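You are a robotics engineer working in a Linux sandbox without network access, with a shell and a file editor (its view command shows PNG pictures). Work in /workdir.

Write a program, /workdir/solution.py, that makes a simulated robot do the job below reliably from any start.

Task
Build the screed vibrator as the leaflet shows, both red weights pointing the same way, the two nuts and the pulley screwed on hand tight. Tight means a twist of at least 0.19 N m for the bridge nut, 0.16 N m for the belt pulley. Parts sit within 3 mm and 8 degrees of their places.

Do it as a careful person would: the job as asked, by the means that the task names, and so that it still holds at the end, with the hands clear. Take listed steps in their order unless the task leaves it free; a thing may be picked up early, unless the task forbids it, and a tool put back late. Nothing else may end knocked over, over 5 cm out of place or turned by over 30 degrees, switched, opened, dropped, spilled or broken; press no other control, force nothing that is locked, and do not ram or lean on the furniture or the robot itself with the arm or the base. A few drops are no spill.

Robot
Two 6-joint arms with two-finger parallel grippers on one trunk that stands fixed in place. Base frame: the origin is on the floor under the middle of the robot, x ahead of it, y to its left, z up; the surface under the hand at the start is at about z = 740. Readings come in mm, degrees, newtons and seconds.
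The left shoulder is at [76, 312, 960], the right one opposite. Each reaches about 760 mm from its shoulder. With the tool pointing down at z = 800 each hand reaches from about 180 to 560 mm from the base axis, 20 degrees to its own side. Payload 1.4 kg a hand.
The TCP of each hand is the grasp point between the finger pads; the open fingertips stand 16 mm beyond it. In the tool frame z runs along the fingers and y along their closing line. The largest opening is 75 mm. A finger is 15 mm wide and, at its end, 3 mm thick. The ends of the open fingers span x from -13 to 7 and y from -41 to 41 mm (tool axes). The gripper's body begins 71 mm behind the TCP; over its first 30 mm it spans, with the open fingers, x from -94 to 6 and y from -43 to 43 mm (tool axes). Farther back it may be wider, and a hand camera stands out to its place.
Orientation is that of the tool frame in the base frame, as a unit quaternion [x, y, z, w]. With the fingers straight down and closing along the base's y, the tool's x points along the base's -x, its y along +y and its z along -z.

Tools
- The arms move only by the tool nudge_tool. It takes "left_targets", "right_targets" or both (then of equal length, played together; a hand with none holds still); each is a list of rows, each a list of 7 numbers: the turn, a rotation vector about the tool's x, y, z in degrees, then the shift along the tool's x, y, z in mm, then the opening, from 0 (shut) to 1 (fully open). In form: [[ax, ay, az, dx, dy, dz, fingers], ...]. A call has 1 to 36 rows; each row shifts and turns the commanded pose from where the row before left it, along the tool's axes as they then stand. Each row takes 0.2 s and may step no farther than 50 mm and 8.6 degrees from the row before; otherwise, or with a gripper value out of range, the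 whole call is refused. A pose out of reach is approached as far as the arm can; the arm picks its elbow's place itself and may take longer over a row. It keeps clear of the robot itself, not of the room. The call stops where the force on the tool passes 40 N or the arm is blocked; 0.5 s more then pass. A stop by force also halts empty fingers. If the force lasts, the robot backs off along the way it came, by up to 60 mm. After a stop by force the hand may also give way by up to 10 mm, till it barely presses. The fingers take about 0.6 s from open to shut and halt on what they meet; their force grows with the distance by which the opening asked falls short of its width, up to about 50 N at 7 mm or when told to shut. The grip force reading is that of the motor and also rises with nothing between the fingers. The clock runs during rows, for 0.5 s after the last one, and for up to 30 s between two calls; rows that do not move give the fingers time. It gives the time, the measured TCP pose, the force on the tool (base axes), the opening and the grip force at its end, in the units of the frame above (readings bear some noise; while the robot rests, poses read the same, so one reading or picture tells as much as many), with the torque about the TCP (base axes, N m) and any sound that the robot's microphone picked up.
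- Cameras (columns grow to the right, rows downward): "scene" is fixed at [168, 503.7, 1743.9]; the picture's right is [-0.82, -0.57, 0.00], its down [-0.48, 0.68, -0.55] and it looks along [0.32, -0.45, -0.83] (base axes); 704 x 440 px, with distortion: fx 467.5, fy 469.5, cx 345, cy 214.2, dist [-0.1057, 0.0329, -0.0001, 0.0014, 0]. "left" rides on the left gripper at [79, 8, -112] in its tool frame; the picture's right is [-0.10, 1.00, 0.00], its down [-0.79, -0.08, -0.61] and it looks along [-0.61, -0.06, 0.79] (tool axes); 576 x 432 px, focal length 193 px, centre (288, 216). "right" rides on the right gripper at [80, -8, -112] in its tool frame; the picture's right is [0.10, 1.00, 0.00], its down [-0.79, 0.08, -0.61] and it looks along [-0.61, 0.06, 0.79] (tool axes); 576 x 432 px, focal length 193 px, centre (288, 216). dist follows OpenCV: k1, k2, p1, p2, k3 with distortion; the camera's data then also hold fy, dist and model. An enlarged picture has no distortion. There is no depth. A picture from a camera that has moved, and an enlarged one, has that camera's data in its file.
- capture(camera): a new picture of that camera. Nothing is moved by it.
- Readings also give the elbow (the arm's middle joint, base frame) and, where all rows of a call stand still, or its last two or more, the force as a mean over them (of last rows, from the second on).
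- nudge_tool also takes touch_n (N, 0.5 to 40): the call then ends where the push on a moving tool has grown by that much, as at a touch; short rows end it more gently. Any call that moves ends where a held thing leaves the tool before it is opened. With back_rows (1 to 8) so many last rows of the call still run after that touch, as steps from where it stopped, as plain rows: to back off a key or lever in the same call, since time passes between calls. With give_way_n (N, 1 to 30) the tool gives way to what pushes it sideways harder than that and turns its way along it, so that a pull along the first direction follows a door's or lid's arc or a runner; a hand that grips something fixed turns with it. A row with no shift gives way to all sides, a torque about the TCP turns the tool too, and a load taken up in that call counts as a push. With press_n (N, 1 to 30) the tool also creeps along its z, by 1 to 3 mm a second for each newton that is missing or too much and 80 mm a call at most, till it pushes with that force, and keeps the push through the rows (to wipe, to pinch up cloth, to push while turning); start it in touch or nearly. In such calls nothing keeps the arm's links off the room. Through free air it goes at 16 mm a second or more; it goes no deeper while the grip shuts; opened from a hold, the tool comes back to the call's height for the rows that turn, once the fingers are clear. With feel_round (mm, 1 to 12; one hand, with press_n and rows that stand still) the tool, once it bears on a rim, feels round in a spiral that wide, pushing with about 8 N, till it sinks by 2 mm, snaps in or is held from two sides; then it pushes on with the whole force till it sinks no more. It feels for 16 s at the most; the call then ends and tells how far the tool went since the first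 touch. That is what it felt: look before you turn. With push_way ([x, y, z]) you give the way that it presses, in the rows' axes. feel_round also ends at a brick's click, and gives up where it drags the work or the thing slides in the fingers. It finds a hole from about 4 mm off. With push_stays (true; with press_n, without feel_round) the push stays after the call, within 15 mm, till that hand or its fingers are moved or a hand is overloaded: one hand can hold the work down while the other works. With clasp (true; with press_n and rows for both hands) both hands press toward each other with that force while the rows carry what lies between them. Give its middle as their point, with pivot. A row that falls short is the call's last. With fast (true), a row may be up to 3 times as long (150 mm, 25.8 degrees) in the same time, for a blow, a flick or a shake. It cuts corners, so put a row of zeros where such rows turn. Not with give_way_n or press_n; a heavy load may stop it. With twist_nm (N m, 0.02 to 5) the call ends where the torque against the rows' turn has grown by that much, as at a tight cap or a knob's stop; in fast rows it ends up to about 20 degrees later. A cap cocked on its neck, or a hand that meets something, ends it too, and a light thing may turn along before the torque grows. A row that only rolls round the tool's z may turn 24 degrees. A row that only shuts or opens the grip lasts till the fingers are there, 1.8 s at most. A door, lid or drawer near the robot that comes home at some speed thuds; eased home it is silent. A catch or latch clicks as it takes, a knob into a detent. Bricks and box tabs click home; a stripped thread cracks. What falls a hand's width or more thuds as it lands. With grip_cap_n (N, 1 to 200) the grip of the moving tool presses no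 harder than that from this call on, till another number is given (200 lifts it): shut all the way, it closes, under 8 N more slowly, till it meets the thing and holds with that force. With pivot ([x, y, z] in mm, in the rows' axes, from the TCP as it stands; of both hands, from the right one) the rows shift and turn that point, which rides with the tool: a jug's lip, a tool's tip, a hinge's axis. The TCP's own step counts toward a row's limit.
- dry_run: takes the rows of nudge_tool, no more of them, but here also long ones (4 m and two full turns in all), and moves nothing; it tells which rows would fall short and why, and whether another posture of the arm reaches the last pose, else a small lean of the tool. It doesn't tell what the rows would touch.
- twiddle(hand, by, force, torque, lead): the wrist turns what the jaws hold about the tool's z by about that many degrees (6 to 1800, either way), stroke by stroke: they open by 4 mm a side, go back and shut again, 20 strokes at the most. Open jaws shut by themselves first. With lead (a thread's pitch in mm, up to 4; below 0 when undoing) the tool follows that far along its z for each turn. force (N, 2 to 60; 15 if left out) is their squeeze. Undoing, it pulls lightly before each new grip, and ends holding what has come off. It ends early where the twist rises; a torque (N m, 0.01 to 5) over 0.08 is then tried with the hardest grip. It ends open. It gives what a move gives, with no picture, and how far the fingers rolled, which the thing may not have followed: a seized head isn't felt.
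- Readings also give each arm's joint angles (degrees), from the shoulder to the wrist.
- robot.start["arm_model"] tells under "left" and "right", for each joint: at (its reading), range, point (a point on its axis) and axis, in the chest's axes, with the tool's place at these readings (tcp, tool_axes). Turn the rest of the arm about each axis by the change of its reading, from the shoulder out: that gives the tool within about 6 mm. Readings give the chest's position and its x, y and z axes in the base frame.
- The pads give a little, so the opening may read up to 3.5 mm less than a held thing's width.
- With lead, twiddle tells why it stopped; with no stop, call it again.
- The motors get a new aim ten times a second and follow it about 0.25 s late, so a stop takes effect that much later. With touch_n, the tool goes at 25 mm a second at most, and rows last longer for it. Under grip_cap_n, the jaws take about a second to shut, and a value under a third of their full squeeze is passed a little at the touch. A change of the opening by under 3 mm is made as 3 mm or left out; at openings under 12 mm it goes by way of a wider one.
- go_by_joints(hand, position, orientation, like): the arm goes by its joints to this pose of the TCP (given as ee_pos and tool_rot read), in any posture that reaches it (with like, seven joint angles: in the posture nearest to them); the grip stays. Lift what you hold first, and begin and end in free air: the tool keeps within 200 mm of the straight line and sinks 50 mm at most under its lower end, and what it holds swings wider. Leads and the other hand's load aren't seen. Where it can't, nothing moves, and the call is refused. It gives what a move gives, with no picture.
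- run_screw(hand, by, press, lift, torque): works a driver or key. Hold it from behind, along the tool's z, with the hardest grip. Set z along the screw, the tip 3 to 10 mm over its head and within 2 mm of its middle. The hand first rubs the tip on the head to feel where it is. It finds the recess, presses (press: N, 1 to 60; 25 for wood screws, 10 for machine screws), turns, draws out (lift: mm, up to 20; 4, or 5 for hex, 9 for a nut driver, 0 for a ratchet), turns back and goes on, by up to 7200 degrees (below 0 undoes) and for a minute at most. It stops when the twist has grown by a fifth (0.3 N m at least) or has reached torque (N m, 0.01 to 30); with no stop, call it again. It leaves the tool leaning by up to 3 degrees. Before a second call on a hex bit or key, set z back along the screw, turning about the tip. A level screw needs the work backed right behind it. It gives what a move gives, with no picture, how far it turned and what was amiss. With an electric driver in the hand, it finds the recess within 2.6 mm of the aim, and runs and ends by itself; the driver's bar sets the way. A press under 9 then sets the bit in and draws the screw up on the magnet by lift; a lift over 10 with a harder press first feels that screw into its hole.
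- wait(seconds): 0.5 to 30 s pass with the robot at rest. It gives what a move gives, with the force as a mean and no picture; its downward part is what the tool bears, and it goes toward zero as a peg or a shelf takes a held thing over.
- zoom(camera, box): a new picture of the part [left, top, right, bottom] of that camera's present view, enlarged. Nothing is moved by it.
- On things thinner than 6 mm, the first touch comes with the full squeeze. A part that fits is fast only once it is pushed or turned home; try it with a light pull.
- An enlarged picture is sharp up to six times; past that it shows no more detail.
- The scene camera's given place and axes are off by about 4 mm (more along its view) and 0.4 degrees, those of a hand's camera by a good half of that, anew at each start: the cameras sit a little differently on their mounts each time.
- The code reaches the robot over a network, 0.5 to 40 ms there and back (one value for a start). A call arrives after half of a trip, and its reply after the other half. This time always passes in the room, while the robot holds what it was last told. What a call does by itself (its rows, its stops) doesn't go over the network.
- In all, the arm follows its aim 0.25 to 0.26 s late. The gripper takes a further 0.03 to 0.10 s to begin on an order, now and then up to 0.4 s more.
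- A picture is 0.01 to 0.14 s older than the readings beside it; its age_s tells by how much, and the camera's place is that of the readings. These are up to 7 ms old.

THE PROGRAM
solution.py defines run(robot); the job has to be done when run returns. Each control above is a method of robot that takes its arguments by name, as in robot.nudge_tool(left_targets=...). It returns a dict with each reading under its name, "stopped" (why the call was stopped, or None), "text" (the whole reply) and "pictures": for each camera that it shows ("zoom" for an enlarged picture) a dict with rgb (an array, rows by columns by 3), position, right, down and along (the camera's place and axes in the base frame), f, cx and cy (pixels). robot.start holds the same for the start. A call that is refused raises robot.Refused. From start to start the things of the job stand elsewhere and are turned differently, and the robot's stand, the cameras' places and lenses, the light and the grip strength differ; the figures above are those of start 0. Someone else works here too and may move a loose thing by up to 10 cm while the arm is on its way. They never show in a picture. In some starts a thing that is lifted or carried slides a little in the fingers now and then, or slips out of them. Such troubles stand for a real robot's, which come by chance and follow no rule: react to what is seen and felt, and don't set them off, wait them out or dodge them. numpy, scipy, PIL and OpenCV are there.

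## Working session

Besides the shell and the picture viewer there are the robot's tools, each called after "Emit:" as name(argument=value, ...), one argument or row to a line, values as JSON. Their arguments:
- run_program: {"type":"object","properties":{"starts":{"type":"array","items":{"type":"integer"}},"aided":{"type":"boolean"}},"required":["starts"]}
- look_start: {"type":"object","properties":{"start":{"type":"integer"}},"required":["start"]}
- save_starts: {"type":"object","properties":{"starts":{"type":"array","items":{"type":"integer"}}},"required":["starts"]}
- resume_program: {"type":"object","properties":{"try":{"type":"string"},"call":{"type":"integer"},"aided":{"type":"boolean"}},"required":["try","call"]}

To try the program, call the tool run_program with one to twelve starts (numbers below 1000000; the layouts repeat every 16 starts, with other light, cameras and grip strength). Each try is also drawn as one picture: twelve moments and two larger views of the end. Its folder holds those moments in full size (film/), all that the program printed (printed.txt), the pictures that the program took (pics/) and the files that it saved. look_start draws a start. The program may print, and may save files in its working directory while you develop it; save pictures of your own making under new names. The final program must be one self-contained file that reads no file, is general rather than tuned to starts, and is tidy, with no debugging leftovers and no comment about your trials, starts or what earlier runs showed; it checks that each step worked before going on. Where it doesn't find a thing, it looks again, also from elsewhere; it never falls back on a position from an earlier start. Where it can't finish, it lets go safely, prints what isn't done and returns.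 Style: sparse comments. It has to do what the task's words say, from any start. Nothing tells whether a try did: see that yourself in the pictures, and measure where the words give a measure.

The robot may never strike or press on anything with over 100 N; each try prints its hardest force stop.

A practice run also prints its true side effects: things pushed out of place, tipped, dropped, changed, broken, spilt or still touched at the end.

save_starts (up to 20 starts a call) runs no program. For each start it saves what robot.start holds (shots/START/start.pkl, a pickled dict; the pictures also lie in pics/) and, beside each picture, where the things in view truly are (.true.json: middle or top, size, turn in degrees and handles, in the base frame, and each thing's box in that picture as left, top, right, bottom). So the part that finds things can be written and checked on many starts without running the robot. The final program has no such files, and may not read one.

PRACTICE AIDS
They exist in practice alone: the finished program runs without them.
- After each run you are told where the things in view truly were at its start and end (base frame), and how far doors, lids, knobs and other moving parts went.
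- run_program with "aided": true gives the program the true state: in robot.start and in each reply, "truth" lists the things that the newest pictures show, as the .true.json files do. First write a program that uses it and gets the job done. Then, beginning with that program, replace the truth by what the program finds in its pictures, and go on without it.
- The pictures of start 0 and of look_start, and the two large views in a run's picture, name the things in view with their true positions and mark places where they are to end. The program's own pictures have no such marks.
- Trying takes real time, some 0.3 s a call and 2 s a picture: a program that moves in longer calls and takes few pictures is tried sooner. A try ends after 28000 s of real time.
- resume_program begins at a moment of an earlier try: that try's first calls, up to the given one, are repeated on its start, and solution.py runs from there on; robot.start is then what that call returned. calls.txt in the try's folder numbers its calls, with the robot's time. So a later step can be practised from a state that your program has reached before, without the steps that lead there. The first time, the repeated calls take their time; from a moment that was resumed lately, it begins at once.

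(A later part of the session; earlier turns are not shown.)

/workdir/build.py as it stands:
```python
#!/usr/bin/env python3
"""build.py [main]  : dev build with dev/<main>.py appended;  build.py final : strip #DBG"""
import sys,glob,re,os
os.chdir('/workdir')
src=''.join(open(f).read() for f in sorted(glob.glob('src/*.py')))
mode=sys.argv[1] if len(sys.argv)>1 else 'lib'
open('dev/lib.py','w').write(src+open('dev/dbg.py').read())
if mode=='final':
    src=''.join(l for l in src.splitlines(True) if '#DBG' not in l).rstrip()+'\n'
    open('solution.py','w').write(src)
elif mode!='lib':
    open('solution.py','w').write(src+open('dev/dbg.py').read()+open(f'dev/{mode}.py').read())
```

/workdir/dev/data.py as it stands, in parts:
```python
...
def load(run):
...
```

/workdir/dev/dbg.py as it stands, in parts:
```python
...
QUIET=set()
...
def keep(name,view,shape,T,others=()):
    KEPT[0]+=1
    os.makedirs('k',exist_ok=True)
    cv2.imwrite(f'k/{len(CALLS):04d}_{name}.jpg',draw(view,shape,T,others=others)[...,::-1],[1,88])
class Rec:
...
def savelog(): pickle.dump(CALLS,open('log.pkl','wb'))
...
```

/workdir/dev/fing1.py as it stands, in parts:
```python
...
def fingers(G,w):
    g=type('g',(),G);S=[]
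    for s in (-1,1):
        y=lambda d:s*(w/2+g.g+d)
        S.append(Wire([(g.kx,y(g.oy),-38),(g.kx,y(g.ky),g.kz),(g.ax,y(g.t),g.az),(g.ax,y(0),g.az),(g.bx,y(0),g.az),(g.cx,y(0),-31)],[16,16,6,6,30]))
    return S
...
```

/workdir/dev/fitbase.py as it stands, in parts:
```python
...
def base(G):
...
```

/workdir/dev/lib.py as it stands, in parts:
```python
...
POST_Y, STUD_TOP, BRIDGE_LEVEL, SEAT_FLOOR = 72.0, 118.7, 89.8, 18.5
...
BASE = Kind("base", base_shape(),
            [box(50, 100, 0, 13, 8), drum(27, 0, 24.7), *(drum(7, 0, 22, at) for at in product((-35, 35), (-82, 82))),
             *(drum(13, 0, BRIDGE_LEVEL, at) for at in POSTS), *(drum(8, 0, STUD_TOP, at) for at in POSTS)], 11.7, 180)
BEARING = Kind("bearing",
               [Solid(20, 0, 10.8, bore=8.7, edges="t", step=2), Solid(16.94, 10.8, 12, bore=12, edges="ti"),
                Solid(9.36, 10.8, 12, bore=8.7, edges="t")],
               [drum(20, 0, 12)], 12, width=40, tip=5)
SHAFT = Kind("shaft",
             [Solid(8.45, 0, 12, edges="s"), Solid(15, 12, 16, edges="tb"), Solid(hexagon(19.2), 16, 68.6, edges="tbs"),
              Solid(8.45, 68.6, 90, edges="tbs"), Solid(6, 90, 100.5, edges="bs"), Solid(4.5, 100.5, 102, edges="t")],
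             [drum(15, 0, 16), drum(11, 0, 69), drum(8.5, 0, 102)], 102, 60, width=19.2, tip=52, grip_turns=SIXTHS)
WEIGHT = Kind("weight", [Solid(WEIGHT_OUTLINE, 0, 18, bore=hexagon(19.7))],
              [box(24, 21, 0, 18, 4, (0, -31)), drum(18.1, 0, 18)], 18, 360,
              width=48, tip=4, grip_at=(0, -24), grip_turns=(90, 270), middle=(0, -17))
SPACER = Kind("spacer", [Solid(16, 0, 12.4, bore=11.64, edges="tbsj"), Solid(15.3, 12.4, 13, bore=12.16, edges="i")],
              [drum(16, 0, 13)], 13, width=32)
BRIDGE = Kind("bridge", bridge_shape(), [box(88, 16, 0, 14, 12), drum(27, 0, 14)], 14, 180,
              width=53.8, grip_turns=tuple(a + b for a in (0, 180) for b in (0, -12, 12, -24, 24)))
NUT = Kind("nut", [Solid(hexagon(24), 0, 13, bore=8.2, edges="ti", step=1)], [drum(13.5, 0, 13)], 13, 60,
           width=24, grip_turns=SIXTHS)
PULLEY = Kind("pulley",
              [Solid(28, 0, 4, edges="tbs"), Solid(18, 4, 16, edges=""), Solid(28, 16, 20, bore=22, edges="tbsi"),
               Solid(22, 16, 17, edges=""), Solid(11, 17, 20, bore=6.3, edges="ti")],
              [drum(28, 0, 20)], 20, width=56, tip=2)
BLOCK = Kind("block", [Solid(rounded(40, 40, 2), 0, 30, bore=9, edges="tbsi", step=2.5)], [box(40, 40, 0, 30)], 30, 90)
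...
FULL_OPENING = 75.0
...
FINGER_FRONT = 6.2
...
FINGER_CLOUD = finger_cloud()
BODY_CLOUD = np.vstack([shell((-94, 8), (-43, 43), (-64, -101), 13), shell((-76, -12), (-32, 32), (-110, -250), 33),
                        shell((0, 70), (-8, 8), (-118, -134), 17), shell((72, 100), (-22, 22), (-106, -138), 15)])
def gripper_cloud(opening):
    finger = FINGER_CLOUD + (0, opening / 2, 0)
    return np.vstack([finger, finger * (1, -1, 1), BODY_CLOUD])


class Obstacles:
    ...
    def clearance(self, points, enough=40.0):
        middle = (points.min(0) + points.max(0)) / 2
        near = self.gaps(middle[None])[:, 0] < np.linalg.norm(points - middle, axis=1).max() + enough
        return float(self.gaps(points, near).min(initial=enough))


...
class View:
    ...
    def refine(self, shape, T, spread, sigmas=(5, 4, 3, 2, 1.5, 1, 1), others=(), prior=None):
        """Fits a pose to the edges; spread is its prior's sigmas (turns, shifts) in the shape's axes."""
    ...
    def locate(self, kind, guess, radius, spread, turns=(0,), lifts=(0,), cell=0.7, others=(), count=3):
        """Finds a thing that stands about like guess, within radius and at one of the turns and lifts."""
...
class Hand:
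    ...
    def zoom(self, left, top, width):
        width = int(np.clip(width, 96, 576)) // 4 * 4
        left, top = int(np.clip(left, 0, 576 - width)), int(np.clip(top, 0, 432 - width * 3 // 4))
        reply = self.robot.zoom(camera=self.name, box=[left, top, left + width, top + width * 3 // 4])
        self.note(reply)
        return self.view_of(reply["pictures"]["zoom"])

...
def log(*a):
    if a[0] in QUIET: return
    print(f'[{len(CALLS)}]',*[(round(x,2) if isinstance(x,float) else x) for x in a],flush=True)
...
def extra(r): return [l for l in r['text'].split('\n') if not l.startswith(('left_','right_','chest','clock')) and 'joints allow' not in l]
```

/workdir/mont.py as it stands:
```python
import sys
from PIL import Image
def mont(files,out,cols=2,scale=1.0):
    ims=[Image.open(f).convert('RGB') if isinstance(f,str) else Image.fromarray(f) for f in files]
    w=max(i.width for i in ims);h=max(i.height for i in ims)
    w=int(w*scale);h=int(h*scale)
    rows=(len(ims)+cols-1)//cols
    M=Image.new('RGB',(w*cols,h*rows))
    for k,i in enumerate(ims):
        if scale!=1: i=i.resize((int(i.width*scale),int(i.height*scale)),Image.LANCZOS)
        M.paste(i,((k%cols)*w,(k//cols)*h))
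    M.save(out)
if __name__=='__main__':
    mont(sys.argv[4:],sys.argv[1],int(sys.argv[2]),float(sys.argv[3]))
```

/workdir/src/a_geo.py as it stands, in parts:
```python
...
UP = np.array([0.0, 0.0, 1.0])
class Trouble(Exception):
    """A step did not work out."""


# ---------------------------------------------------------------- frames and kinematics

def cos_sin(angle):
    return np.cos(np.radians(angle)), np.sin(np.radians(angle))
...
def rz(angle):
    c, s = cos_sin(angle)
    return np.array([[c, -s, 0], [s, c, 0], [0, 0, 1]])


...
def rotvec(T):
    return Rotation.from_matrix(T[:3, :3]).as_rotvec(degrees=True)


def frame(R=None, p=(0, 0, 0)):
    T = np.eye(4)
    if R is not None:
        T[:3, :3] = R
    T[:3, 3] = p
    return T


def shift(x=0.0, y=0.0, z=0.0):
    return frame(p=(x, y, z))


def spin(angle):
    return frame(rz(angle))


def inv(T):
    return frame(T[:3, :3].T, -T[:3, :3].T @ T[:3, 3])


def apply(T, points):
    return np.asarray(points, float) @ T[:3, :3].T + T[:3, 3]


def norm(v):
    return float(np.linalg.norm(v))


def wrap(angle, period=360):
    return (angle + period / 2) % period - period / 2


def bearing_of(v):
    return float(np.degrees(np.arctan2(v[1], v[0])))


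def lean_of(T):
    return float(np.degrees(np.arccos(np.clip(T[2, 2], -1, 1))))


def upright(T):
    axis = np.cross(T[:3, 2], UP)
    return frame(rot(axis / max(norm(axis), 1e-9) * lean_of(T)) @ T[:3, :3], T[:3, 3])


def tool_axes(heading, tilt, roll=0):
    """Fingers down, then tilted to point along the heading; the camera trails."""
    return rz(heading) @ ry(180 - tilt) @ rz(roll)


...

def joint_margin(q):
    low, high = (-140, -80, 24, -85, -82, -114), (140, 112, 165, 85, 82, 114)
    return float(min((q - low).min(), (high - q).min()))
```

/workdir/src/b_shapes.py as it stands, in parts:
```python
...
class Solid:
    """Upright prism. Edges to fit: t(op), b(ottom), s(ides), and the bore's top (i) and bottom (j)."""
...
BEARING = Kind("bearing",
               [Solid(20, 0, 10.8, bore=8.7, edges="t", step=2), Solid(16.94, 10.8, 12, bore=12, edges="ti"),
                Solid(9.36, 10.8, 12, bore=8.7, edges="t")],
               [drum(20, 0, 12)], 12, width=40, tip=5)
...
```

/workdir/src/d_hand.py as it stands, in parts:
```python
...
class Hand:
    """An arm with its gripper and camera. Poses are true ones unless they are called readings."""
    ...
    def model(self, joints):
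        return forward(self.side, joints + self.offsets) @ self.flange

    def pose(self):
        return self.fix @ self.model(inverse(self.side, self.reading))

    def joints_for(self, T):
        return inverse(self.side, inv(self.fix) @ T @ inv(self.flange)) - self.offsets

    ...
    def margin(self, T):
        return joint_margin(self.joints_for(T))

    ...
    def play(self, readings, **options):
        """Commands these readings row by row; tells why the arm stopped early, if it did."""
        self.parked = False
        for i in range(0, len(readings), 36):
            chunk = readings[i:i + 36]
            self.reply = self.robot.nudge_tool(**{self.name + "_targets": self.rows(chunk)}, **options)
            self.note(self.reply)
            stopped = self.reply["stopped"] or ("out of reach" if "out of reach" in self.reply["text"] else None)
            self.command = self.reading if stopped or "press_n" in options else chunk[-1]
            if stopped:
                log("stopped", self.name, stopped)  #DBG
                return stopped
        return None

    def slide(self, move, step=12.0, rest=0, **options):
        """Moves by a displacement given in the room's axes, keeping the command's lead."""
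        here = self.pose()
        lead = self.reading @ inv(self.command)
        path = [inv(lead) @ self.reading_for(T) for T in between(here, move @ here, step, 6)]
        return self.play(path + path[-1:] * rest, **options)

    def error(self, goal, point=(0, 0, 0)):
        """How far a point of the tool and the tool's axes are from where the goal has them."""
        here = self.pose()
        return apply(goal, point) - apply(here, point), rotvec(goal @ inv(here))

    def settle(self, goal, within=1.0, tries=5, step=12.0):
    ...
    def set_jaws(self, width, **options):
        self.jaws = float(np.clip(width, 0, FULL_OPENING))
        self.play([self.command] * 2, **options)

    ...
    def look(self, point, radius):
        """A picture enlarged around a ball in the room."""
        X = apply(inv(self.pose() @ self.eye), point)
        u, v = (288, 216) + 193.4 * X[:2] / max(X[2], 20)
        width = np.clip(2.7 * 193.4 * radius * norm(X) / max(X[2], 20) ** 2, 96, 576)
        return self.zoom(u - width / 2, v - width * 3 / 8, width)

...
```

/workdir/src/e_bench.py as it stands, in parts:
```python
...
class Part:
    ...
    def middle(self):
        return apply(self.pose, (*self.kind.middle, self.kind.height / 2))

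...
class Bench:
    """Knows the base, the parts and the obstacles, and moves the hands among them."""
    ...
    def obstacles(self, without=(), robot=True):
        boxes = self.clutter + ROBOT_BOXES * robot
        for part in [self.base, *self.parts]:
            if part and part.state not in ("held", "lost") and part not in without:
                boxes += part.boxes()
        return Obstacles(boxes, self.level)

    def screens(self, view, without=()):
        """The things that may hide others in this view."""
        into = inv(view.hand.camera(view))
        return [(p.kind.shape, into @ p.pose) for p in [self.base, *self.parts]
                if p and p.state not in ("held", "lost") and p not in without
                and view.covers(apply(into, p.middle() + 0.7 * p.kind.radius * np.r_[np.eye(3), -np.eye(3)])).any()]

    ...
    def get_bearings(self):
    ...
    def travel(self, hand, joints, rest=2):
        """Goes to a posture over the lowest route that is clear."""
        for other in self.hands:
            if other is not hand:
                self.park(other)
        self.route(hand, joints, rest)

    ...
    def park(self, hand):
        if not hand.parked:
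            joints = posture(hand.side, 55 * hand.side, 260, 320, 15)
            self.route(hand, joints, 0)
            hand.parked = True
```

```bash
cd /workdir && python3 - <<'E'
import sys;sys.path.insert(0,'/workdir/dev')
from lib import *
from mont import mont
B,V=pickle.load(open('runs/008_start13/survey.pkl','rb'))
mont([v[3] for v in V[:12]],'v/a.png',4,.75)
L=pickle.load(open('runs/008_start15/log.pkl','rb')); print(extra(L[32][2]),L[32][2]['right_joint angles'])
E
```

```text
['right hand out of reach, approached as far as the arm can: row 4 (row 4: the arm would meet the other arm; short by 13.0 mm and 2.0 degrees)'] [85.6, 35.1, 0.0, 68.1, 35.9, 115.1, 4.6]
```

View /workdir/v/a.png

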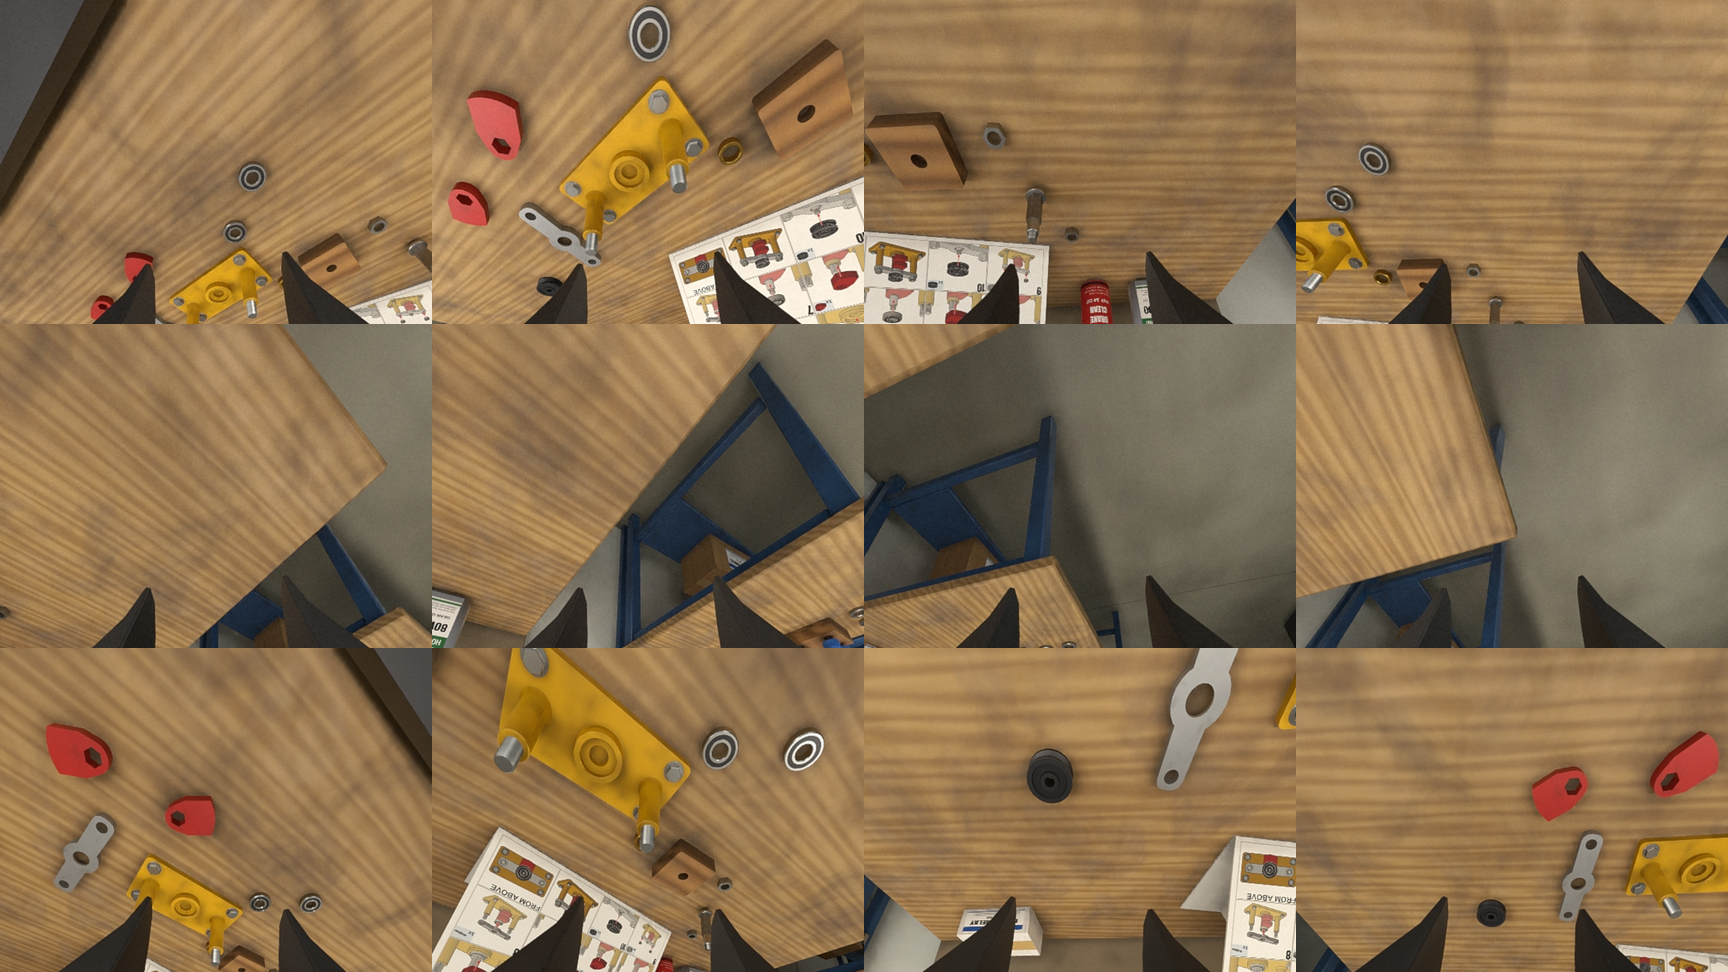

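```bash
cd /workdir/src && python3 - <<'E'
import re
p='a_geo.py';s=open(p).read()
s=s.replace('''def joint_margin(q):
    low, high = (-140, -80, 24, -85, -82, -114), (140, 112, 165, 85, 82, 114)
    return float(min((q - low).min(), (high - q).min()))
''','''def joint_margin(side, q):
    low, high = (-66, -80, 24, -85, -82, -114), (140, 112, 165, 85, 82, 114)
    q = q * (side, 1, 1, 1, 1, 1)
    return float(min((q - low).min(), (high - q).min()))
''')
open(p,'w').write(s)
p='d_hand.py';s=open(p).read()
s=s.replace("joint_margin(self.joints_for(T))","joint_margin(self.side, self.joints_for(T))")
open(p,'w').write(s)
p='e_bench.py';s=open(p).read()
s=s.replace("55 * hand.side, 260, 320, 15","75 * hand.side, 260, 320, 15")
open(p,'w').write(s)
E
cat > g_plan.py <<'E'
# ---------------------------------------------------------------- choosing grips

PAD = np.array([-1.0, 0.0, 9.0])
FINGERTIP = np.array([(FINGER_FRONT, 0, 15.0), (-7.5, 0, 15.0)])
HOVER = 45.0
TILTS = (8, 15, 22, 29, 36, 42)


def grip_on(kind, turn, tilt, tip):
    """The tool's pose in the part's axes."""
    R = tool_axes(turn, tilt)
    p = (*kind.grip_at, 0) - R @ PAD
    return frame(R, (*p[:2], tip - (FINGERTIP @ R[2]).min()))


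def turns_of(kind):
    return range(0, 360, kind.period or 10)


@dataclass
class Plan:
    score: float
    hand: Hand
    grip: np.ndarray
    gap: float
    goal: np.ndarray = None


class Planner:
    """Rates hand poses for one part among the things as they lie now."""

    def __init__(self, bench, part):
        self.bench, self.part, self.kind = bench, part, part.kind
        self.others, self.rated = bench.obstacles([part]), {}

    def rate(self, hand, T, opening, rises):
        """Higher is better; None if the hand cannot move along the upright line there."""
        key = hand.name, opening, rises, (T[:3] * (50, 50, 50, 1)).round().astype(int).tobytes()
        if key not in self.rated:
            self.rated[key] = None
            joints = [hand.joints_for(shift(z=rise) @ T) for rise in (rises[0], rises[-1])]
            margin = min(joint_margin(hand.side, q) for q in joints)
            if margin < 0:
                return None
            cloud = apply(T, gripper_cloud(opening))
            room = cloud[np.tile(FINGER_CLOUD[:, 2] < -10, 2).tolist() + [True] * len(BODY_CLOUD), 2].min() - self.bench.level - 3
            for rise in rises:
                room = min(room, self.others.clearance(cloud + rise * UP, 14))
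                if room < 2.5:
                    return None
            self.rated[key] = (min(room, 12) - 0.5 * max(0, 7 - room) + 0.3 * min(margin, 12)
                               - 0.02 * abs(joints[0][5]) - 0.02 * abs(joints[0][4]))
        return self.rated[key]

    def grips(self, pose, tip):
        for turn, tilt in product(self.kind.grip_turns or range(0, 360, 10), TILTS):
            yield grip_on(self.kind, turn, tilt, tip), -0.08 * abs(tilt - 20)

    def picks(self, hand, pose, tip):
        own = Obstacles(self.kind.boxes, 0)
        for grip, merit in self.grips(pose, tip):
            for gap, cost in ((7.0, 0), (4.0, 3)):
                opening = min(self.kind.width + 2 * gap, FULL_OPENING)
                score = self.rate(hand, pose @ grip, opening, (0, 14, HOVER))
                if score is not None and own.clearance(apply(grip, BODY_CLOUD)) > 4:
                    yield Plan(score + merit - cost, hand, grip, gap)
                    break

    def placing(self, hand, grip, goals, rises):
        rated = [(self.rate(hand, goal @ grip, self.kind.width + 8, rises), goal) for goal in goals]
        return max(((score, goal) for score, goal in rated if score is not None), key=lambda r: r[0], default=(None, None))

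    def transfer(self, pose, goals, rises, tip, hands=None):
        """The best way to take the part from that pose straight to one of the goals."""
        best = None
        for hand in hands or self.bench.hands:
            for plan in self.picks(hand, pose, tip):
                score, plan.goal = self.placing(hand, plan.grip, goals, rises)
                if score is not None and (best is None or plan.score + score > best.score):
                    best, plan.score = plan, plan.score + score
        return best


E
cat > h_skills.py <<'E'
# ---------------------------------------------------------------- handling parts

class Slipped(Trouble):
    """The part is no longer held as it was."""


class Worker:
    def __init__(self, bench):
        self.bench = bench

    def sight(self, hand, part, radius):
        """Looks at a loose part and updates its pose; tells whether it was there."""
        kind, bench = part.kind, self.bench
        view = hand.look(part.middle(), max(kind.radius, kind.height / 2) + radius + 3)
        camera = hand.camera(view)
        wide = radius > 8
        turns = (0,) if not kind.period else range(0, kind.period, 6) if wide else (-4, 0, 4)
        others = bench.screens(view, [part])
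        fit = view.locate(kind, inv(camera) @ part.pose, radius, (0.7, 0.7, 6, 9, 9, 4), turns,
                          (-4, 0, 4) if wide else (0,), max(0.6, kind.radius / 60), others)
        log("sight", kind.name, fit.quality, fit.seen, (camera @ fit.pose)[:3, 3] - part.pose[:3, 3], lean_of(camera @ fit.pose))  #DBG
        keep("sight", view, kind.shape, fit.pose, others)  #DBG
        if fit.quality < 0.5 or fit.seen < 0.35:
            return False
        if not kind.period:
            fit.pose = fit.pose @ spin(bearing_of(part.pose[:, 0]) - bearing_of((camera @ fit.pose)[:, 0]))
        else:
            fit.pose = fit.pose @ spin(kind.period * round(wrap(bearing_of(part.pose[:, 0]) - bearing_of((camera @ fit.pose)[:, 0])) / kind.period))
        part.pose = upright(camera @ fit.pose)
        self.sighting = (hand, view.joints, fit.pose, False)
        return True

    def inspect(self, hand):
        """Measures how the held part sits in the fingers."""
        part, kind = hand.held, hand.held.kind
        if abs(hand.opening - kind.width + 1.5) > 4:
            raise Slipped(f"the {kind.name} is not in the fingers")
        view = hand.look(apply(hand.pose() @ part.in_hand, (*kind.middle, kind.height / 2)), max(kind.radius, kind.height / 2) + 7)
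        view.blockers.pop()
        guess = inv(hand.eye) @ part.in_hand
        fit = view.refine(kind.shape, guess, (3, 3, 3, 3, 3, 3), (9, 7, 5, 4, 3, 2, 1.5, 1, 1))
        if fit.quality < 0.7:
            wider = view.locate(kind, guess, 7, (5, 5, 5, 4, 4, 4), lifts=(-3, 0, 3), cell=0.5, count=4)
            fit = max(fit, wider, key=lambda f: f.quality)
        keep("held", view, kind.shape, fit.pose)  #DBG
        moved = inv(guess) @ fit.pose
        log("held", kind.name, fit.quality, fit.seen, moved[:3, 3], rotvec(moved), hand.opening)  #DBG
        if fit.quality < 0.45:
            raise Slipped(f"the {kind.name} sits askew in the fingers")
        part.in_hand = hand.eye @ fit.pose

    def take(self, part, plan):
        hand, kind, bench = plan.hand, part.kind, self.bench
        hand.fix = np.eye(4)
        hand.jaws = min(kind.width + 2 * plan.gap, FULL_OPENING)
        bench.travel(hand, hand.joints_for(shift(z=HOVER) @ part.pose @ plan.grip))
        if not self.sight(hand, part, 25):
            return False
        bench.sightings.append(self.sighting)
        for rise, within in ((HOVER, 2.5), (max(kind.height - kind.tip, 8) + 7 if kind is not SHAFT else 25, 1.2)):
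            hand.settle(shift(z=rise) @ part.pose @ plan.grip, within)
        if not self.sight(hand, part, 6):
            return False
        goal = part.pose @ plan.grip
        hand.settle(shift(z=rise) @ goal, 1.5)
        hand.settle(shift(z=3) @ goal, 2.5, 2, 6)
        hand.settle(goal, 1.0, 4)
        log("grip error", *hand.error(goal))  #DBG
        part.in_hand = inv(hand.pose()) @ part.pose
        part.in_hand[1, 3] = inv(plan.grip)[1, 3]
        hand.set_jaws(0)
        hand.held, part.state = part, "held"
        hand.slide(shift(z=HOVER - 10), 8, rest=1)
        self.inspect(hand)
        return True

    def orient(self, hand):
        """Corrects the hand's pose by a picture of the base."""
        bench = self.bench
        view = hand.look(bench.base.pose[:3, 3] + 45 * UP, 105)
        others, guess = bench.screens(view, [bench.base]), inv(hand.camera(view)) @ bench.base.pose
        fit = view.refine(BASE.shape, guess, (2, 2, 2, 6, 6, 6), (5, 4, 3, 2, 1.5, 1, 1), others)
        if fit.quality < 0.65:
            fit = max(fit, view.locate(BASE, guess, 15, (2, 2, 2, 6, 6, 6), (-2, 0, 2), (-5, 0, 5), 1.5, others), key=lambda f: f.quality)
        keep("orient", view, BASE.shape, fit.pose, others)  #DBG
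        log("orient", fit.quality, fit.seen, (inv(guess) @ fit.pose)[:3, 3], rotvec(inv(guess) @ fit.pose))  #DBG
        if fit.quality < 0.45:
            raise Trouble("the base plate is not recognised")
        hand.fix = bench.base.pose @ inv(hand.model(view.joints) @ hand.eye @ fit.pose)

    def offset(self, hand, goal):
        """Where the held part is, in the axes of its goal: shift and turn."""
        E = inv(goal) @ hand.pose() @ hand.held.in_hand
        return E[:3, 3], rotvec(E)

    def aim(self, hand, goal, within, tries=8):
        """Brings the held part to the goal, by pictures."""
        for _ in range(tries):
            self.orient(hand)
            miss, turn = self.offset(hand, goal)
            log("aim", miss, turn)  #DBG
            if norm(miss[:2]) < within and abs(miss[2]) < 2 and norm(turn) < 1:
                return True
            hand.settle(goal @ inv(hand.held.in_hand), 0.7 * within, 3)
        return False


E
cat >> /workdir/dev/dbg.py <<'E'
KINDS={'sealed bearing':BEARING,'vibrator shaft':SHAFT,'eccentric weight':WEIGHT,'brass spacer':SPACER,'bearing bridge':BRIDGE,'bridge nut':NUT,'belt pulley':PULLEY,'shaft block':BLOCK}
def from_truth(t):
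    k=KINDS[t['name']]
    return Part(k,frame(rz(t['yaw']+(30 if k is NUT else 0)),(*t['centre'][:2],740))@shift(*np.negative(k.middle)))
def seed(b,truth):
    b.parts=[from_truth(t) for t in truth if t['name'] in KINDS]
    if not any(p.kind is BLOCK for p in b.parts): b.parts.append(Part(BLOCK,b.base.pose@shift(80,200)))
def dump(b,name):
    st=dict(base=b.base.pose,level=b.level,clutter=b.clutter,parts=[(p.kind.name,p.pose,p.state,p.in_hand) for p in b.parts],
      sightings=[(h.name,*r) for h,*r in b.sightings],
      hands=[{**{k:v for k,v in h.__dict__.items() if k not in('robot','held','reply')},'held':b.parts.index(h.held) if h.held else None} for h in b.hands])
    pickle.dump(st,open(f'{name}.pkl','wb')); print('STATE',name,'call',len(CALLS),flush=True)
def restore(robot,path):
    st=pickle.load(open(path,'rb')); b=Bench.__new__(Bench); b.robot=robot; K={k.name:k for k in KINDS.values()}
    b.base=Part(BASE,st['base'],'fixture'); b.level=st['level']; b.clutter=st['clutter']
    b.parts=[Part(K[n],p,s,i) for n,p,s,i in st['parts']]; b.hands=[]
    for d in st['hands']:
        h=Hand.__new__(Hand); h.__dict__.update(d); h.robot=robot; h.held=None if d['held'] is None else b.parts[d['held']]; b.hands.append(h)
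    H={h.name:h for h in b.hands}; b.sightings=[(H[n],*r) for n,*r in st['sightings']]
    return b
E
cat > /workdir/dev/m2.py <<'E'
def run(robot):
    robot=Rec(robot); QUIET.update(['cal','base','yellow','fingers'])
    try:
        b=Bench(robot); b.get_bearings()
        seed(b,json.load(open('/workdir/shots/0/pics/000_scene.true.json'))['things']); dump(b,'s0')
        w=Worker(b); part=b.parts[0]
        goal=b.base.pose@shift(z=SEAT_FLOOR)
        t=time.time(); plan=Planner(b,part).transfer(part.pose,[goal@spin(a) for a in turns_of(BEARING)],(6,25,50),BEARING.tip)
        log('plan',plan.hand.name,plan.score,plan.gap,lean_of(plan.grip),bearing_of(-(plan.goal@plan.grip)[:,0]),time.time()-t)
        h=plan.hand; w.take(part,plan)
        b.travel(h,h.joints_for(shift(z=40)@plan.goal@inv(part.in_hand)))
        w.inspect(h); w.aim(h,shift(z=30)@plan.goal,2); w.aim(h,shift(z=11)@plan.goal,.6)
        pickle.dump(plan.goal,open('goal.pkl','wb')); dump(b,'s1')
    finally: savelog()
E
cd /workdir && python3 build.py m2
```

```text
(no output)
```

Emit:
run_program(
  starts=[0],
)

```text
start 0: the program crashed; ended at 85 s after 55 calls; force stops 0; side effects: none; picture: runs/009_start0/film.png
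truly, at the start (base frame, mm): sealed bearing middle [527.0, 433.0, 746.0], turned -153.0 degrees; vibrator shaft middle [502.0, 280.0, 791.0], turned -90.0 degrees; eccentric weight middle [395.0, 4.0, 749.0], turned -145.0 degrees; brass spacer middle [337.0, 166.0, 746.0], turned -17.0 degrees; eccentric weight middle [433.0, -167.0, 749.0], turned 69.0 degrees; sealed bearing middle [712.0, 381.0, 746.0], turned 69.0 degrees; bearing bridge middle [572.0, -321.0, 747.0], turned 118.0 degrees; bridge nut middle [421.0, 115.0, 746.0], turned 77.0 degrees; bridge nut middle [514.0, 329.0, 746.0], turned 152.0 degrees; belt pulley middle [401.0, -424.0, 750.0], turned -50.0 degrees
truly, at the end (base frame, mm): sealed bearing middle [529.0, 425.0, 746.0], turned -155.0 degrees; eccentric weight middle [395.0, 4.0, 749.0], turned -145.0 degrees; brass spacer middle [337.0, 166.0, 746.0], turned -17.0 degrees; eccentric weight middle [433.0, -167.0, 749.0], turned 69.0 degrees; sealed bearing middle [712.0, 381.0, 746.0], turned 69.0 degrees; bearing bridge middle [572.0, -321.0, 747.0], turned 118.0 degrees; bridge nut middle [421.0, 115.0, 746.0], turned 77.0 degrees; bridge nut middle [514.0, 329.0, 746.0], turned 152.0 degrees; belt pulley middle [401.0, -424.0, 750.0], turned -50.0 degrees; shaft block middle [600.0, 250.0, 755.0], turned -90.0 degrees; brake cleaner can middle [940.0, 470.0, 839.0], turned -96.0 degrees
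STATE s0 call 40
[40] plan left 22.39 7.0 158.0 -21.23 0.22
[42] sight bearing 0.86 1.0 [ 5.77 -6.93 -0.1 ] 0.37
[48] sight bearing 0.62 1.0 [ 0.21 -0.36 -0.31] 0.15
[51] grip error [0.31 0.25 0.16] [ 0.09 -0.11  0.03]
[54] held bearing 0.7 0.95 [-1.44  0.27 -0.67] [-0.43  0.68 -0.  ] 38.7
[55] stopped left stopped in row 6 (left hand): the held thing left the tool; the commanded pose is now the measured one
Traceback (most recent call last):
  File "solution.py", line 1172, in run
    b.travel(h,h.joints_for(shift(z=40)@plan.goal@inv(part.in_hand)))
    ~~~~~~~~^^^^^^^^^^^^^^^^^^^^^^^^^^^^^^^^^^^^^^^^^^^^^^^^^^^^^^^^^
  File "solution.py", line 876, in travel
    self.route(hand, joints, rest)
    ~~~~~~~~~~^^^^^^^^^^^^^^^^^^^^
  File "solution.py", line 908, in route
    raise Trouble("the arm was stopped on its way")
<run_path>.Trouble: the arm was stopped on its way
```

```bash
cd /workdir && ls runs/009_start0/k | tail -4; python3 mont.py v/a.png 2 0.9 $(ls runs/009_start0/k/*.jpg | tail -3) runs/009_start0/film/$(ls runs/009_start0/film | tail -1); tail -8 runs/009_start0/calls.txt | cut -c1-300; python3 - <<'E'
import sys;sys.path.insert(0,'/workdir/dev')
from lib import *
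L=pickle.load(open('runs/009_start0/log.pkl','rb'))
for n,k,r in L[48:]:
    if n=='nudge_tool': print(r['left_ee_pos'],r['left_opening'],r['left_gripper_force'],r['left_ft_force'],np.array(k['left_targets'])[0],len(k['left_targets']),extra(r))
E
```

```text
0039_base.jpg
0042_sight.jpg
0048_sight.jpg
0054_held.jpg
48 77.6 s zoom
49 78.6 s nudge_tool
50 79.3 s nudge_tool
51 80.0 s nudge_tool
52 81.7 s nudge_tool
53 83.4 s nudge_tool
54 83.4 s zoom
55 85.2 s nudge_tool
[526.6, 431.3, 768.3] 54.0 0.1 [0.5, 0.3, 0.4] [ 0.02 -0.06 -0.07  2.06  0.03  5.34  0.72] 2 []
[523.1, 430.8, 761.6] 54.0 0.0 [-7.1, -1.6, 1.8] [-0.2   0.55 -0.09  2.69  1.25  2.9   0.72] 1 []
[524.6, 431.6, 761.4] 54.0 0.1 [-2.2, -1.4, 1.3] [-0.14 -0.27  0.01 -1.91  0.35  0.78  0.72] 1 []
[524.7, 431.5, 761.1] 38.7 49.7 [-2.2, -0.1, 0.1] [0. 0. 0. 0. 0. 0. 0.] 2 []
[522.5, 430.9, 787.3] 38.7 50.4 [1.7, 0.4, -2.2] [ 0.   -0.    0.   -2.56 -0.24 -6.5   0.  ] 6 []
[529.5, 412.3, 913.7] 0.0 38.7 [3.0, 0.0, 0.9] [  0.     0.27   0.02 -13.79  -1.26 -26.38   0.  ] 21 ['heard: thud', 'stopped in row 6 (left hand): the held thing left the tool; the commanded pose is now the measured one']
```

View /workdir/v/a.png

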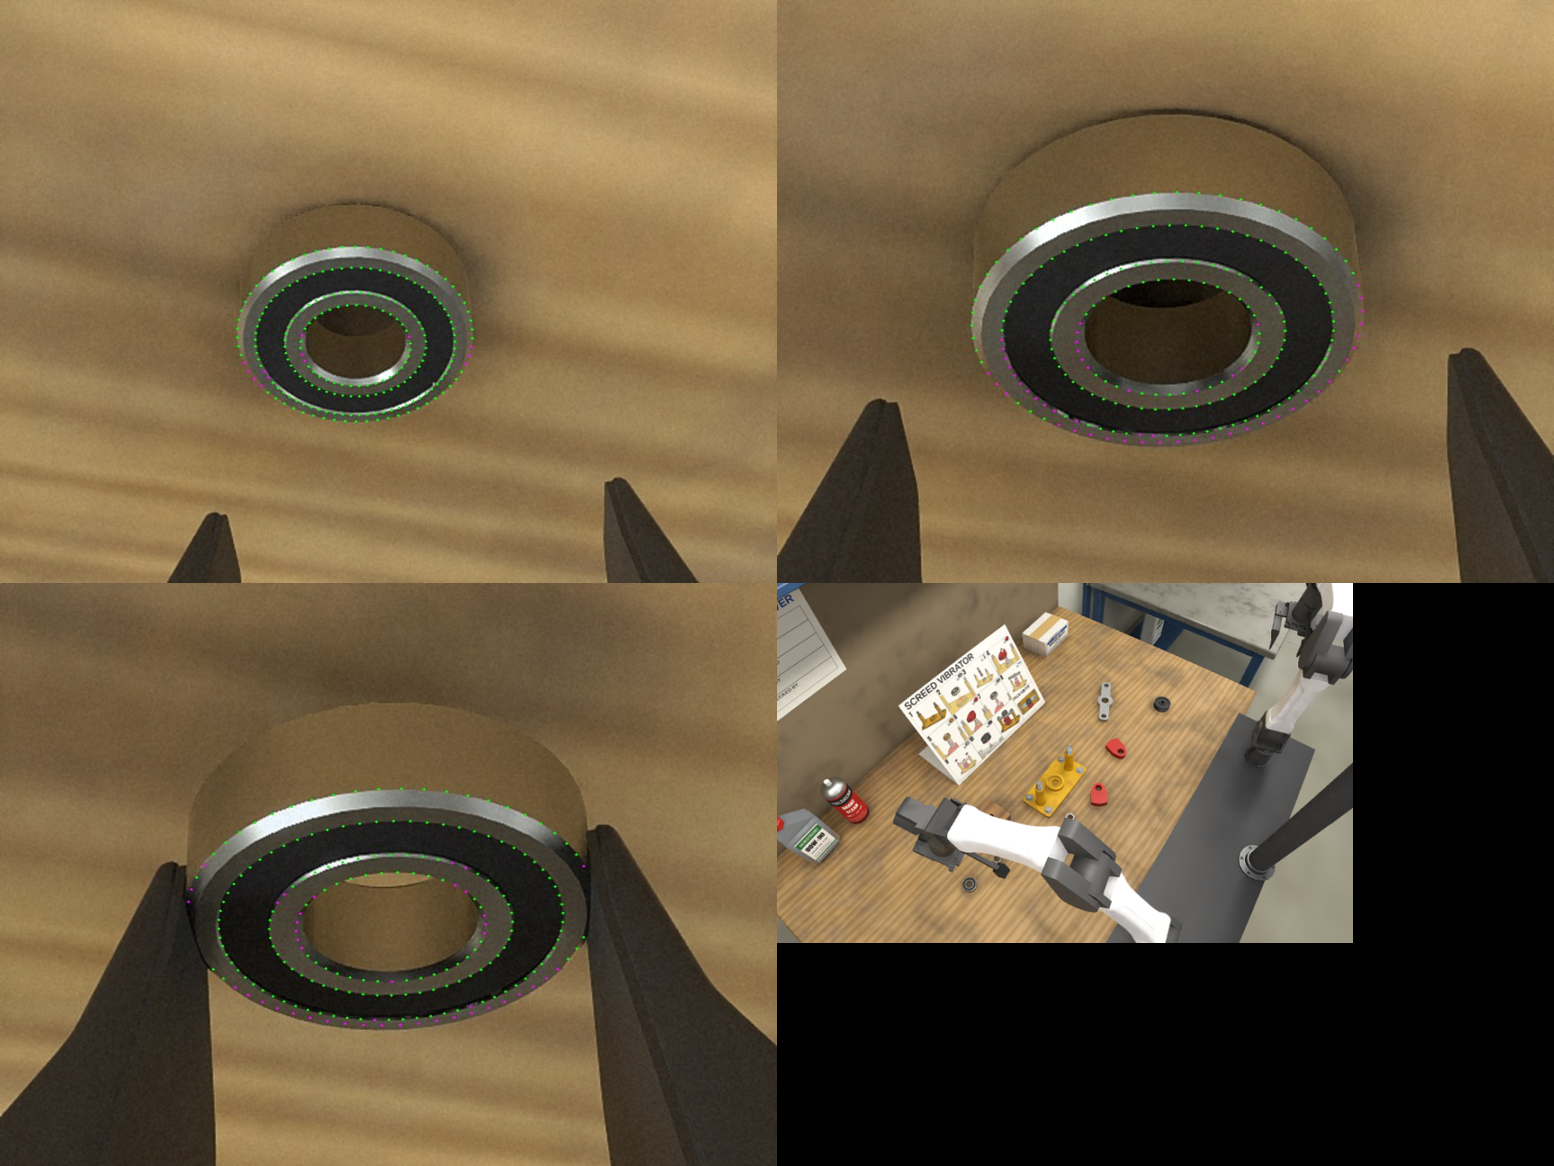

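```bash
cd /workdir && cat > dev/m3.py <<'E'
def run(robot):
    robot=Rec(robot)
    h='left'
    def go(rows,**k):
        r=robot.nudge_tool(left_targets=rows,**k); print(r['clock'],r['left_ee_pos'],r['left_opening'],r['left_gripper_force'],extra(r)); return r
    up=lambda d:[0,0,0,-.375*d,0,-.927*d,0]
    go([up(0)]*15)
    go([up(10),up(-10)]*5)
    go([[0,0,0,0,30,0,0],[0,0,0,0,-30,0,0]]*2)
    for i in range(5): go([up(8)]*3)
    robot.zoom(camera='left',box=[220,150,356,252])
E
python3 build.py m3
```

```text
(no output)
```

Emit:
resume_program(
  try="009_start0",
  call=53,
)

```text
start 0: the program ran to its end; ended at 97 s after 9 calls; force stops 0; side effects: none; picture: runs/010_start0/film.png
truly, at the start (base frame, mm): sealed bearing middle [527.0, 433.0, 746.0], turned -153.0 degrees; vibrator shaft middle [502.0, 280.0, 791.0], turned -90.0 degrees; eccentric weight middle [395.0, 4.0, 749.0], turned -145.0 degrees; brass spacer middle [337.0, 166.0, 746.0], turned -17.0 degrees; eccentric weight middle [433.0, -167.0, 749.0], turned 69.0 degrees; sealed bearing middle [712.0, 381.0, 746.0], turned 69.0 degrees; bearing bridge middle [572.0, -321.0, 747.0], turned 118.0 degrees; bridge nut middle [421.0, 115.0, 746.0], turned 77.0 degrees; bridge nut middle [514.0, 329.0, 746.0], turned 152.0 degrees; belt pulley middle [401.0, -424.0, 750.0], turned -50.0 degrees
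truly, at the end (base frame, mm): sealed bearing middle [520.0, 436.0, 746.0], turned -154.0 degrees; eccentric weight middle [395.0, 4.0, 749.0], turned -145.0 degrees; brass spacer middle [337.0, 166.0, 746.0], turned -17.0 degrees; eccentric weight middle [433.0, -167.0, 749.0], turned 69.0 degrees; sealed bearing middle [712.0, 381.0, 746.0], turned 69.0 degrees; bearing bridge middle [572.0, -321.0, 747.0], turned 118.0 degrees; bridge nut middle [421.0, 115.0, 746.0], turned 77.0 degrees; belt pulley middle [401.0, -424.0, 750.0], turned -50.0 degrees; shaft block middle [600.0, 250.0, 755.0], turned -90.0 degrees; brake cleaner can middle [940.0, 470.0, 839.0], turned -96.0 degrees
86.9 [522.8, 431.1, 787.3] 38.7 49.9 []
89.4 [525.4, 431.6, 796.1] 38.7 49.5 []
90.7 [522.8, 433.6, 794.3] 38.7 50.4 []
91.8 [522.7, 433.1, 812.6] 38.7 49.7 []
93.0 [522.7, 433.2, 834.8] 38.7 49.9 []
94.6 [524.8, 434.4, 861.9] 0.0 38.6 ['stopped in row 3 (left hand): the held thing left the tool; the commanded pose is now the measured one']
95.7 [523.3, 434.8, 880.8] 0.0 38.8 []
96.8 [523.7, 435.1, 904.7] 0.0 38.2 []
```

```bash
cd /workdir && python3 - <<'E'
p='src/b_shapes.py';s=open(p).read()
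s=s.replace('''[Solid(20, 0, 10.8, bore=8.7, edges="t", step=2), Solid(16.94, 10.8, 12, bore=12, edges="ti"),
                Solid(9.36, 10.8, 12, bore=8.7, edges="t")],''','''[Solid(20, 0, 10.8, bore=8.7, edges="tb", step=2), Solid(18.8, 10.8, 12, bore=9.4, edges="t", step=2),
                Solid(16.94, 11.9, 12, bore=12, edges="ti")],''')
open(p,'w').write(s)
p='src/a_geo.py';s=open(p).read()
s=s.replace('''    """A step did not work out."""
''','''    """A step did not work out."""


class Slipped(Trouble):
    """The part is no longer held as it was."""
''')
open(p,'w').write(s)
p='src/h_skills.py';s=open(p).read()
s=s.replace('''class Slipped(Trouble):
    """The part is no longer held as it was."""


''','')
open(p,'w').write(s)
p='src/d_hand.py';s=open(p).read()
s=s.replace('''                log("stopped", self.name, stopped)  #DBG
''','''                log("stopped", self.name, stopped)  #DBG
                if self.held and "left the tool" in stopped:
                    raise Slipped(f"the {self.held.kind.name} slipped out")
''')
open(p,'w').write(s)
E
cat > /workdir/dev/m2.py <<'E'
def fetch(b,w,part,goals,rises,hover):
    for _ in range(3):
        plan=Planner(b,part).transfer(part.pose,goals,rises,part.kind.tip); h=plan.hand
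        log('plan',plan.hand.name,plan.score,plan.gap,180-lean_of(plan.grip),bearing_of(-(plan.goal@plan.grip)[:,0]))
        try:
            assert w.take(part,plan)
            b.travel(h,h.joints_for(shift(z=hover)@plan.goal@inv(part.in_hand)))
            w.inspect(h); return plan
        except Slipped as e:
            log('SLIP',e); T=upright(h.pose()@part.in_hand); T[2,3]=b.level; part.pose=T; part.state='loose'; h.held=None
def run(robot):
    robot=Rec(robot); QUIET.update(['cal','base','yellow','fingers','orient'])
    try:
        b=restore(robot,'/workdir/runs/009_start0/s0.pkl')
        w=Worker(b); part=b.parts[0]
        goal=b.base.pose@shift(z=SEAT_FLOOR)
        plan=fetch(b,w,part,[goal@spin(a) for a in turns_of(BEARING)],(6,25,50),40); h=plan.hand
        w.aim(h,shift(z=30)@plan.goal,2); w.aim(h,shift(z=11)@plan.goal,.6)
        pickle.dump(plan.goal,open('goal.pkl','wb')); dump(b,'s1')
    finally: savelog()
E
python3 build.py m2
```

```text
(no output)
```

Emit:
resume_program(
  try="009_start0",
  call=40,
)

```text
start 0: the program crashed; ended at 90 s after 22 calls; force stops 0; side effects: none; picture: runs/011_start0/film.png
truly, at the start (base frame, mm): sealed bearing middle [527.0, 433.0, 746.0], turned -153.0 degrees; vibrator shaft middle [502.0, 280.0, 791.0], turned -90.0 degrees; eccentric weight middle [395.0, 4.0, 749.0], turned -145.0 degrees; brass spacer middle [337.0, 166.0, 746.0], turned -17.0 degrees; eccentric weight middle [433.0, -167.0, 749.0], turned 69.0 degrees; sealed bearing middle [712.0, 381.0, 746.0], turned 69.0 degrees; bearing bridge middle [572.0, -321.0, 747.0], turned 118.0 degrees; bridge nut middle [421.0, 115.0, 746.0], turned 77.0 degrees; bridge nut middle [514.0, 329.0, 746.0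], turned 152.0 degrees; belt pulley middle [401.0, -424.0, 750.0], turned -50.0 degrees
truly, at the end (base frame, mm): sealed bearing middle [525.0, 432.0, 746.0], turned -156.0 degrees; vibrator shaft middle [502.0, 280.0, 791.0], turned -90.0 degrees; eccentric weight middle [395.0, 4.0, 749.0], turned -145.0 degrees; brass spacer middle [337.0, 166.0, 746.0], turned -17.0 degrees; eccentric weight middle [433.0, -167.0, 749.0], turned 69.0 degrees; sealed bearing middle [712.0, 381.0, 746.0], turned 69.0 degrees; bearing bridge middle [572.0, -321.0, 747.0], turned 118.0 degrees; bridge nut middle [421.0, 115.0, 746.0], turned 77.0 degrees; belt pulley middle [401.0, -424.0, 750.0], turned -50.0 degrees; shaft block middle [600.0, 250.0, 755.0], turned -90.0 degrees; brake cleaner can middle [940.0, 470.0, 839.0], turned -96.0 degrees
[0] plan left 22.39 7.0 22.0 -21.23
[2] sight bearing 0.76 1.0 [ 5.02 -7.14  0.6 ] 0.3
[5] sight bearing 0.54 1.0 [ 0.39 -0.83 -2.07] 0.22
[11] grip error [-0.04  0.27 -0.36] [ 0.48 -0.28 -0.02]
[14] held bearing 0.58 0.96 [ 0.31 -0.03  0.88] [-0.35 -0.33  0.  ] 38.7
[15] stopped left stopped in row 5 (left hand): the held thing left the tool; the commanded pose is now the measured one
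[15] SLIP the bearing slipped out
[15] plan left 22.37 7.0 22.0 -21.23
[17] sight bearing 0.73 1.0 [-4.56 19.06  0.11] 0.34
[22] sight bearing 0.48 1.0 [ 0.74  1.26 -1.66] 0.06
Traceback (most recent call last):
  File "solution.py", line 1180, in run
    plan=fetch(b,w,part,[goal@spin(a) for a in turns_of(BEARING)],(6,25,50),40); h=plan.hand
  File "solution.py", line 1169, in fetch
    assert w.take(part,plan)
           ~~~~~~^^^^^^^^^^^
AssertionError
```

```bash
cd /workdir && ls runs/011_start0/pics runs/011_start0/k; python3 - <<'E'
import cv2,glob
from mont import mont
f=sorted(glob.glob('runs/011_start0/pics/*zoom.png'))
a=cv2.imread(f[-1])[...,::-1]; b=cv2.imread(sorted(glob.glob('runs/011_start0/k/*'))[-1])[...,::-1]
a=cv2.resize(a[60:360,110:470],None,fx=2.5,fy=2.5,interpolation=cv2.INTER_CUBIC); b=cv2.resize(b[90:540,165:705],a.shape[1::-1],interpolation=cv2.INTER_CUBIC)
mont([a.copy(),b.copy()],'v/a.png',2)
E
```

```text
runs/011_start0/k:
0002_sight.jpg
0005_sight.jpg
0014_held.jpg
0017_sight.jpg
0022_sight.jpg

runs/011_start0/pics:
053_zoom.json
053_zoom.png
057_zoom.json
057_zoom.png
067_zoom.json
067_zoom.png
071_zoom.json
071_zoom.png
077_zoom.json
077_zoom.png
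```

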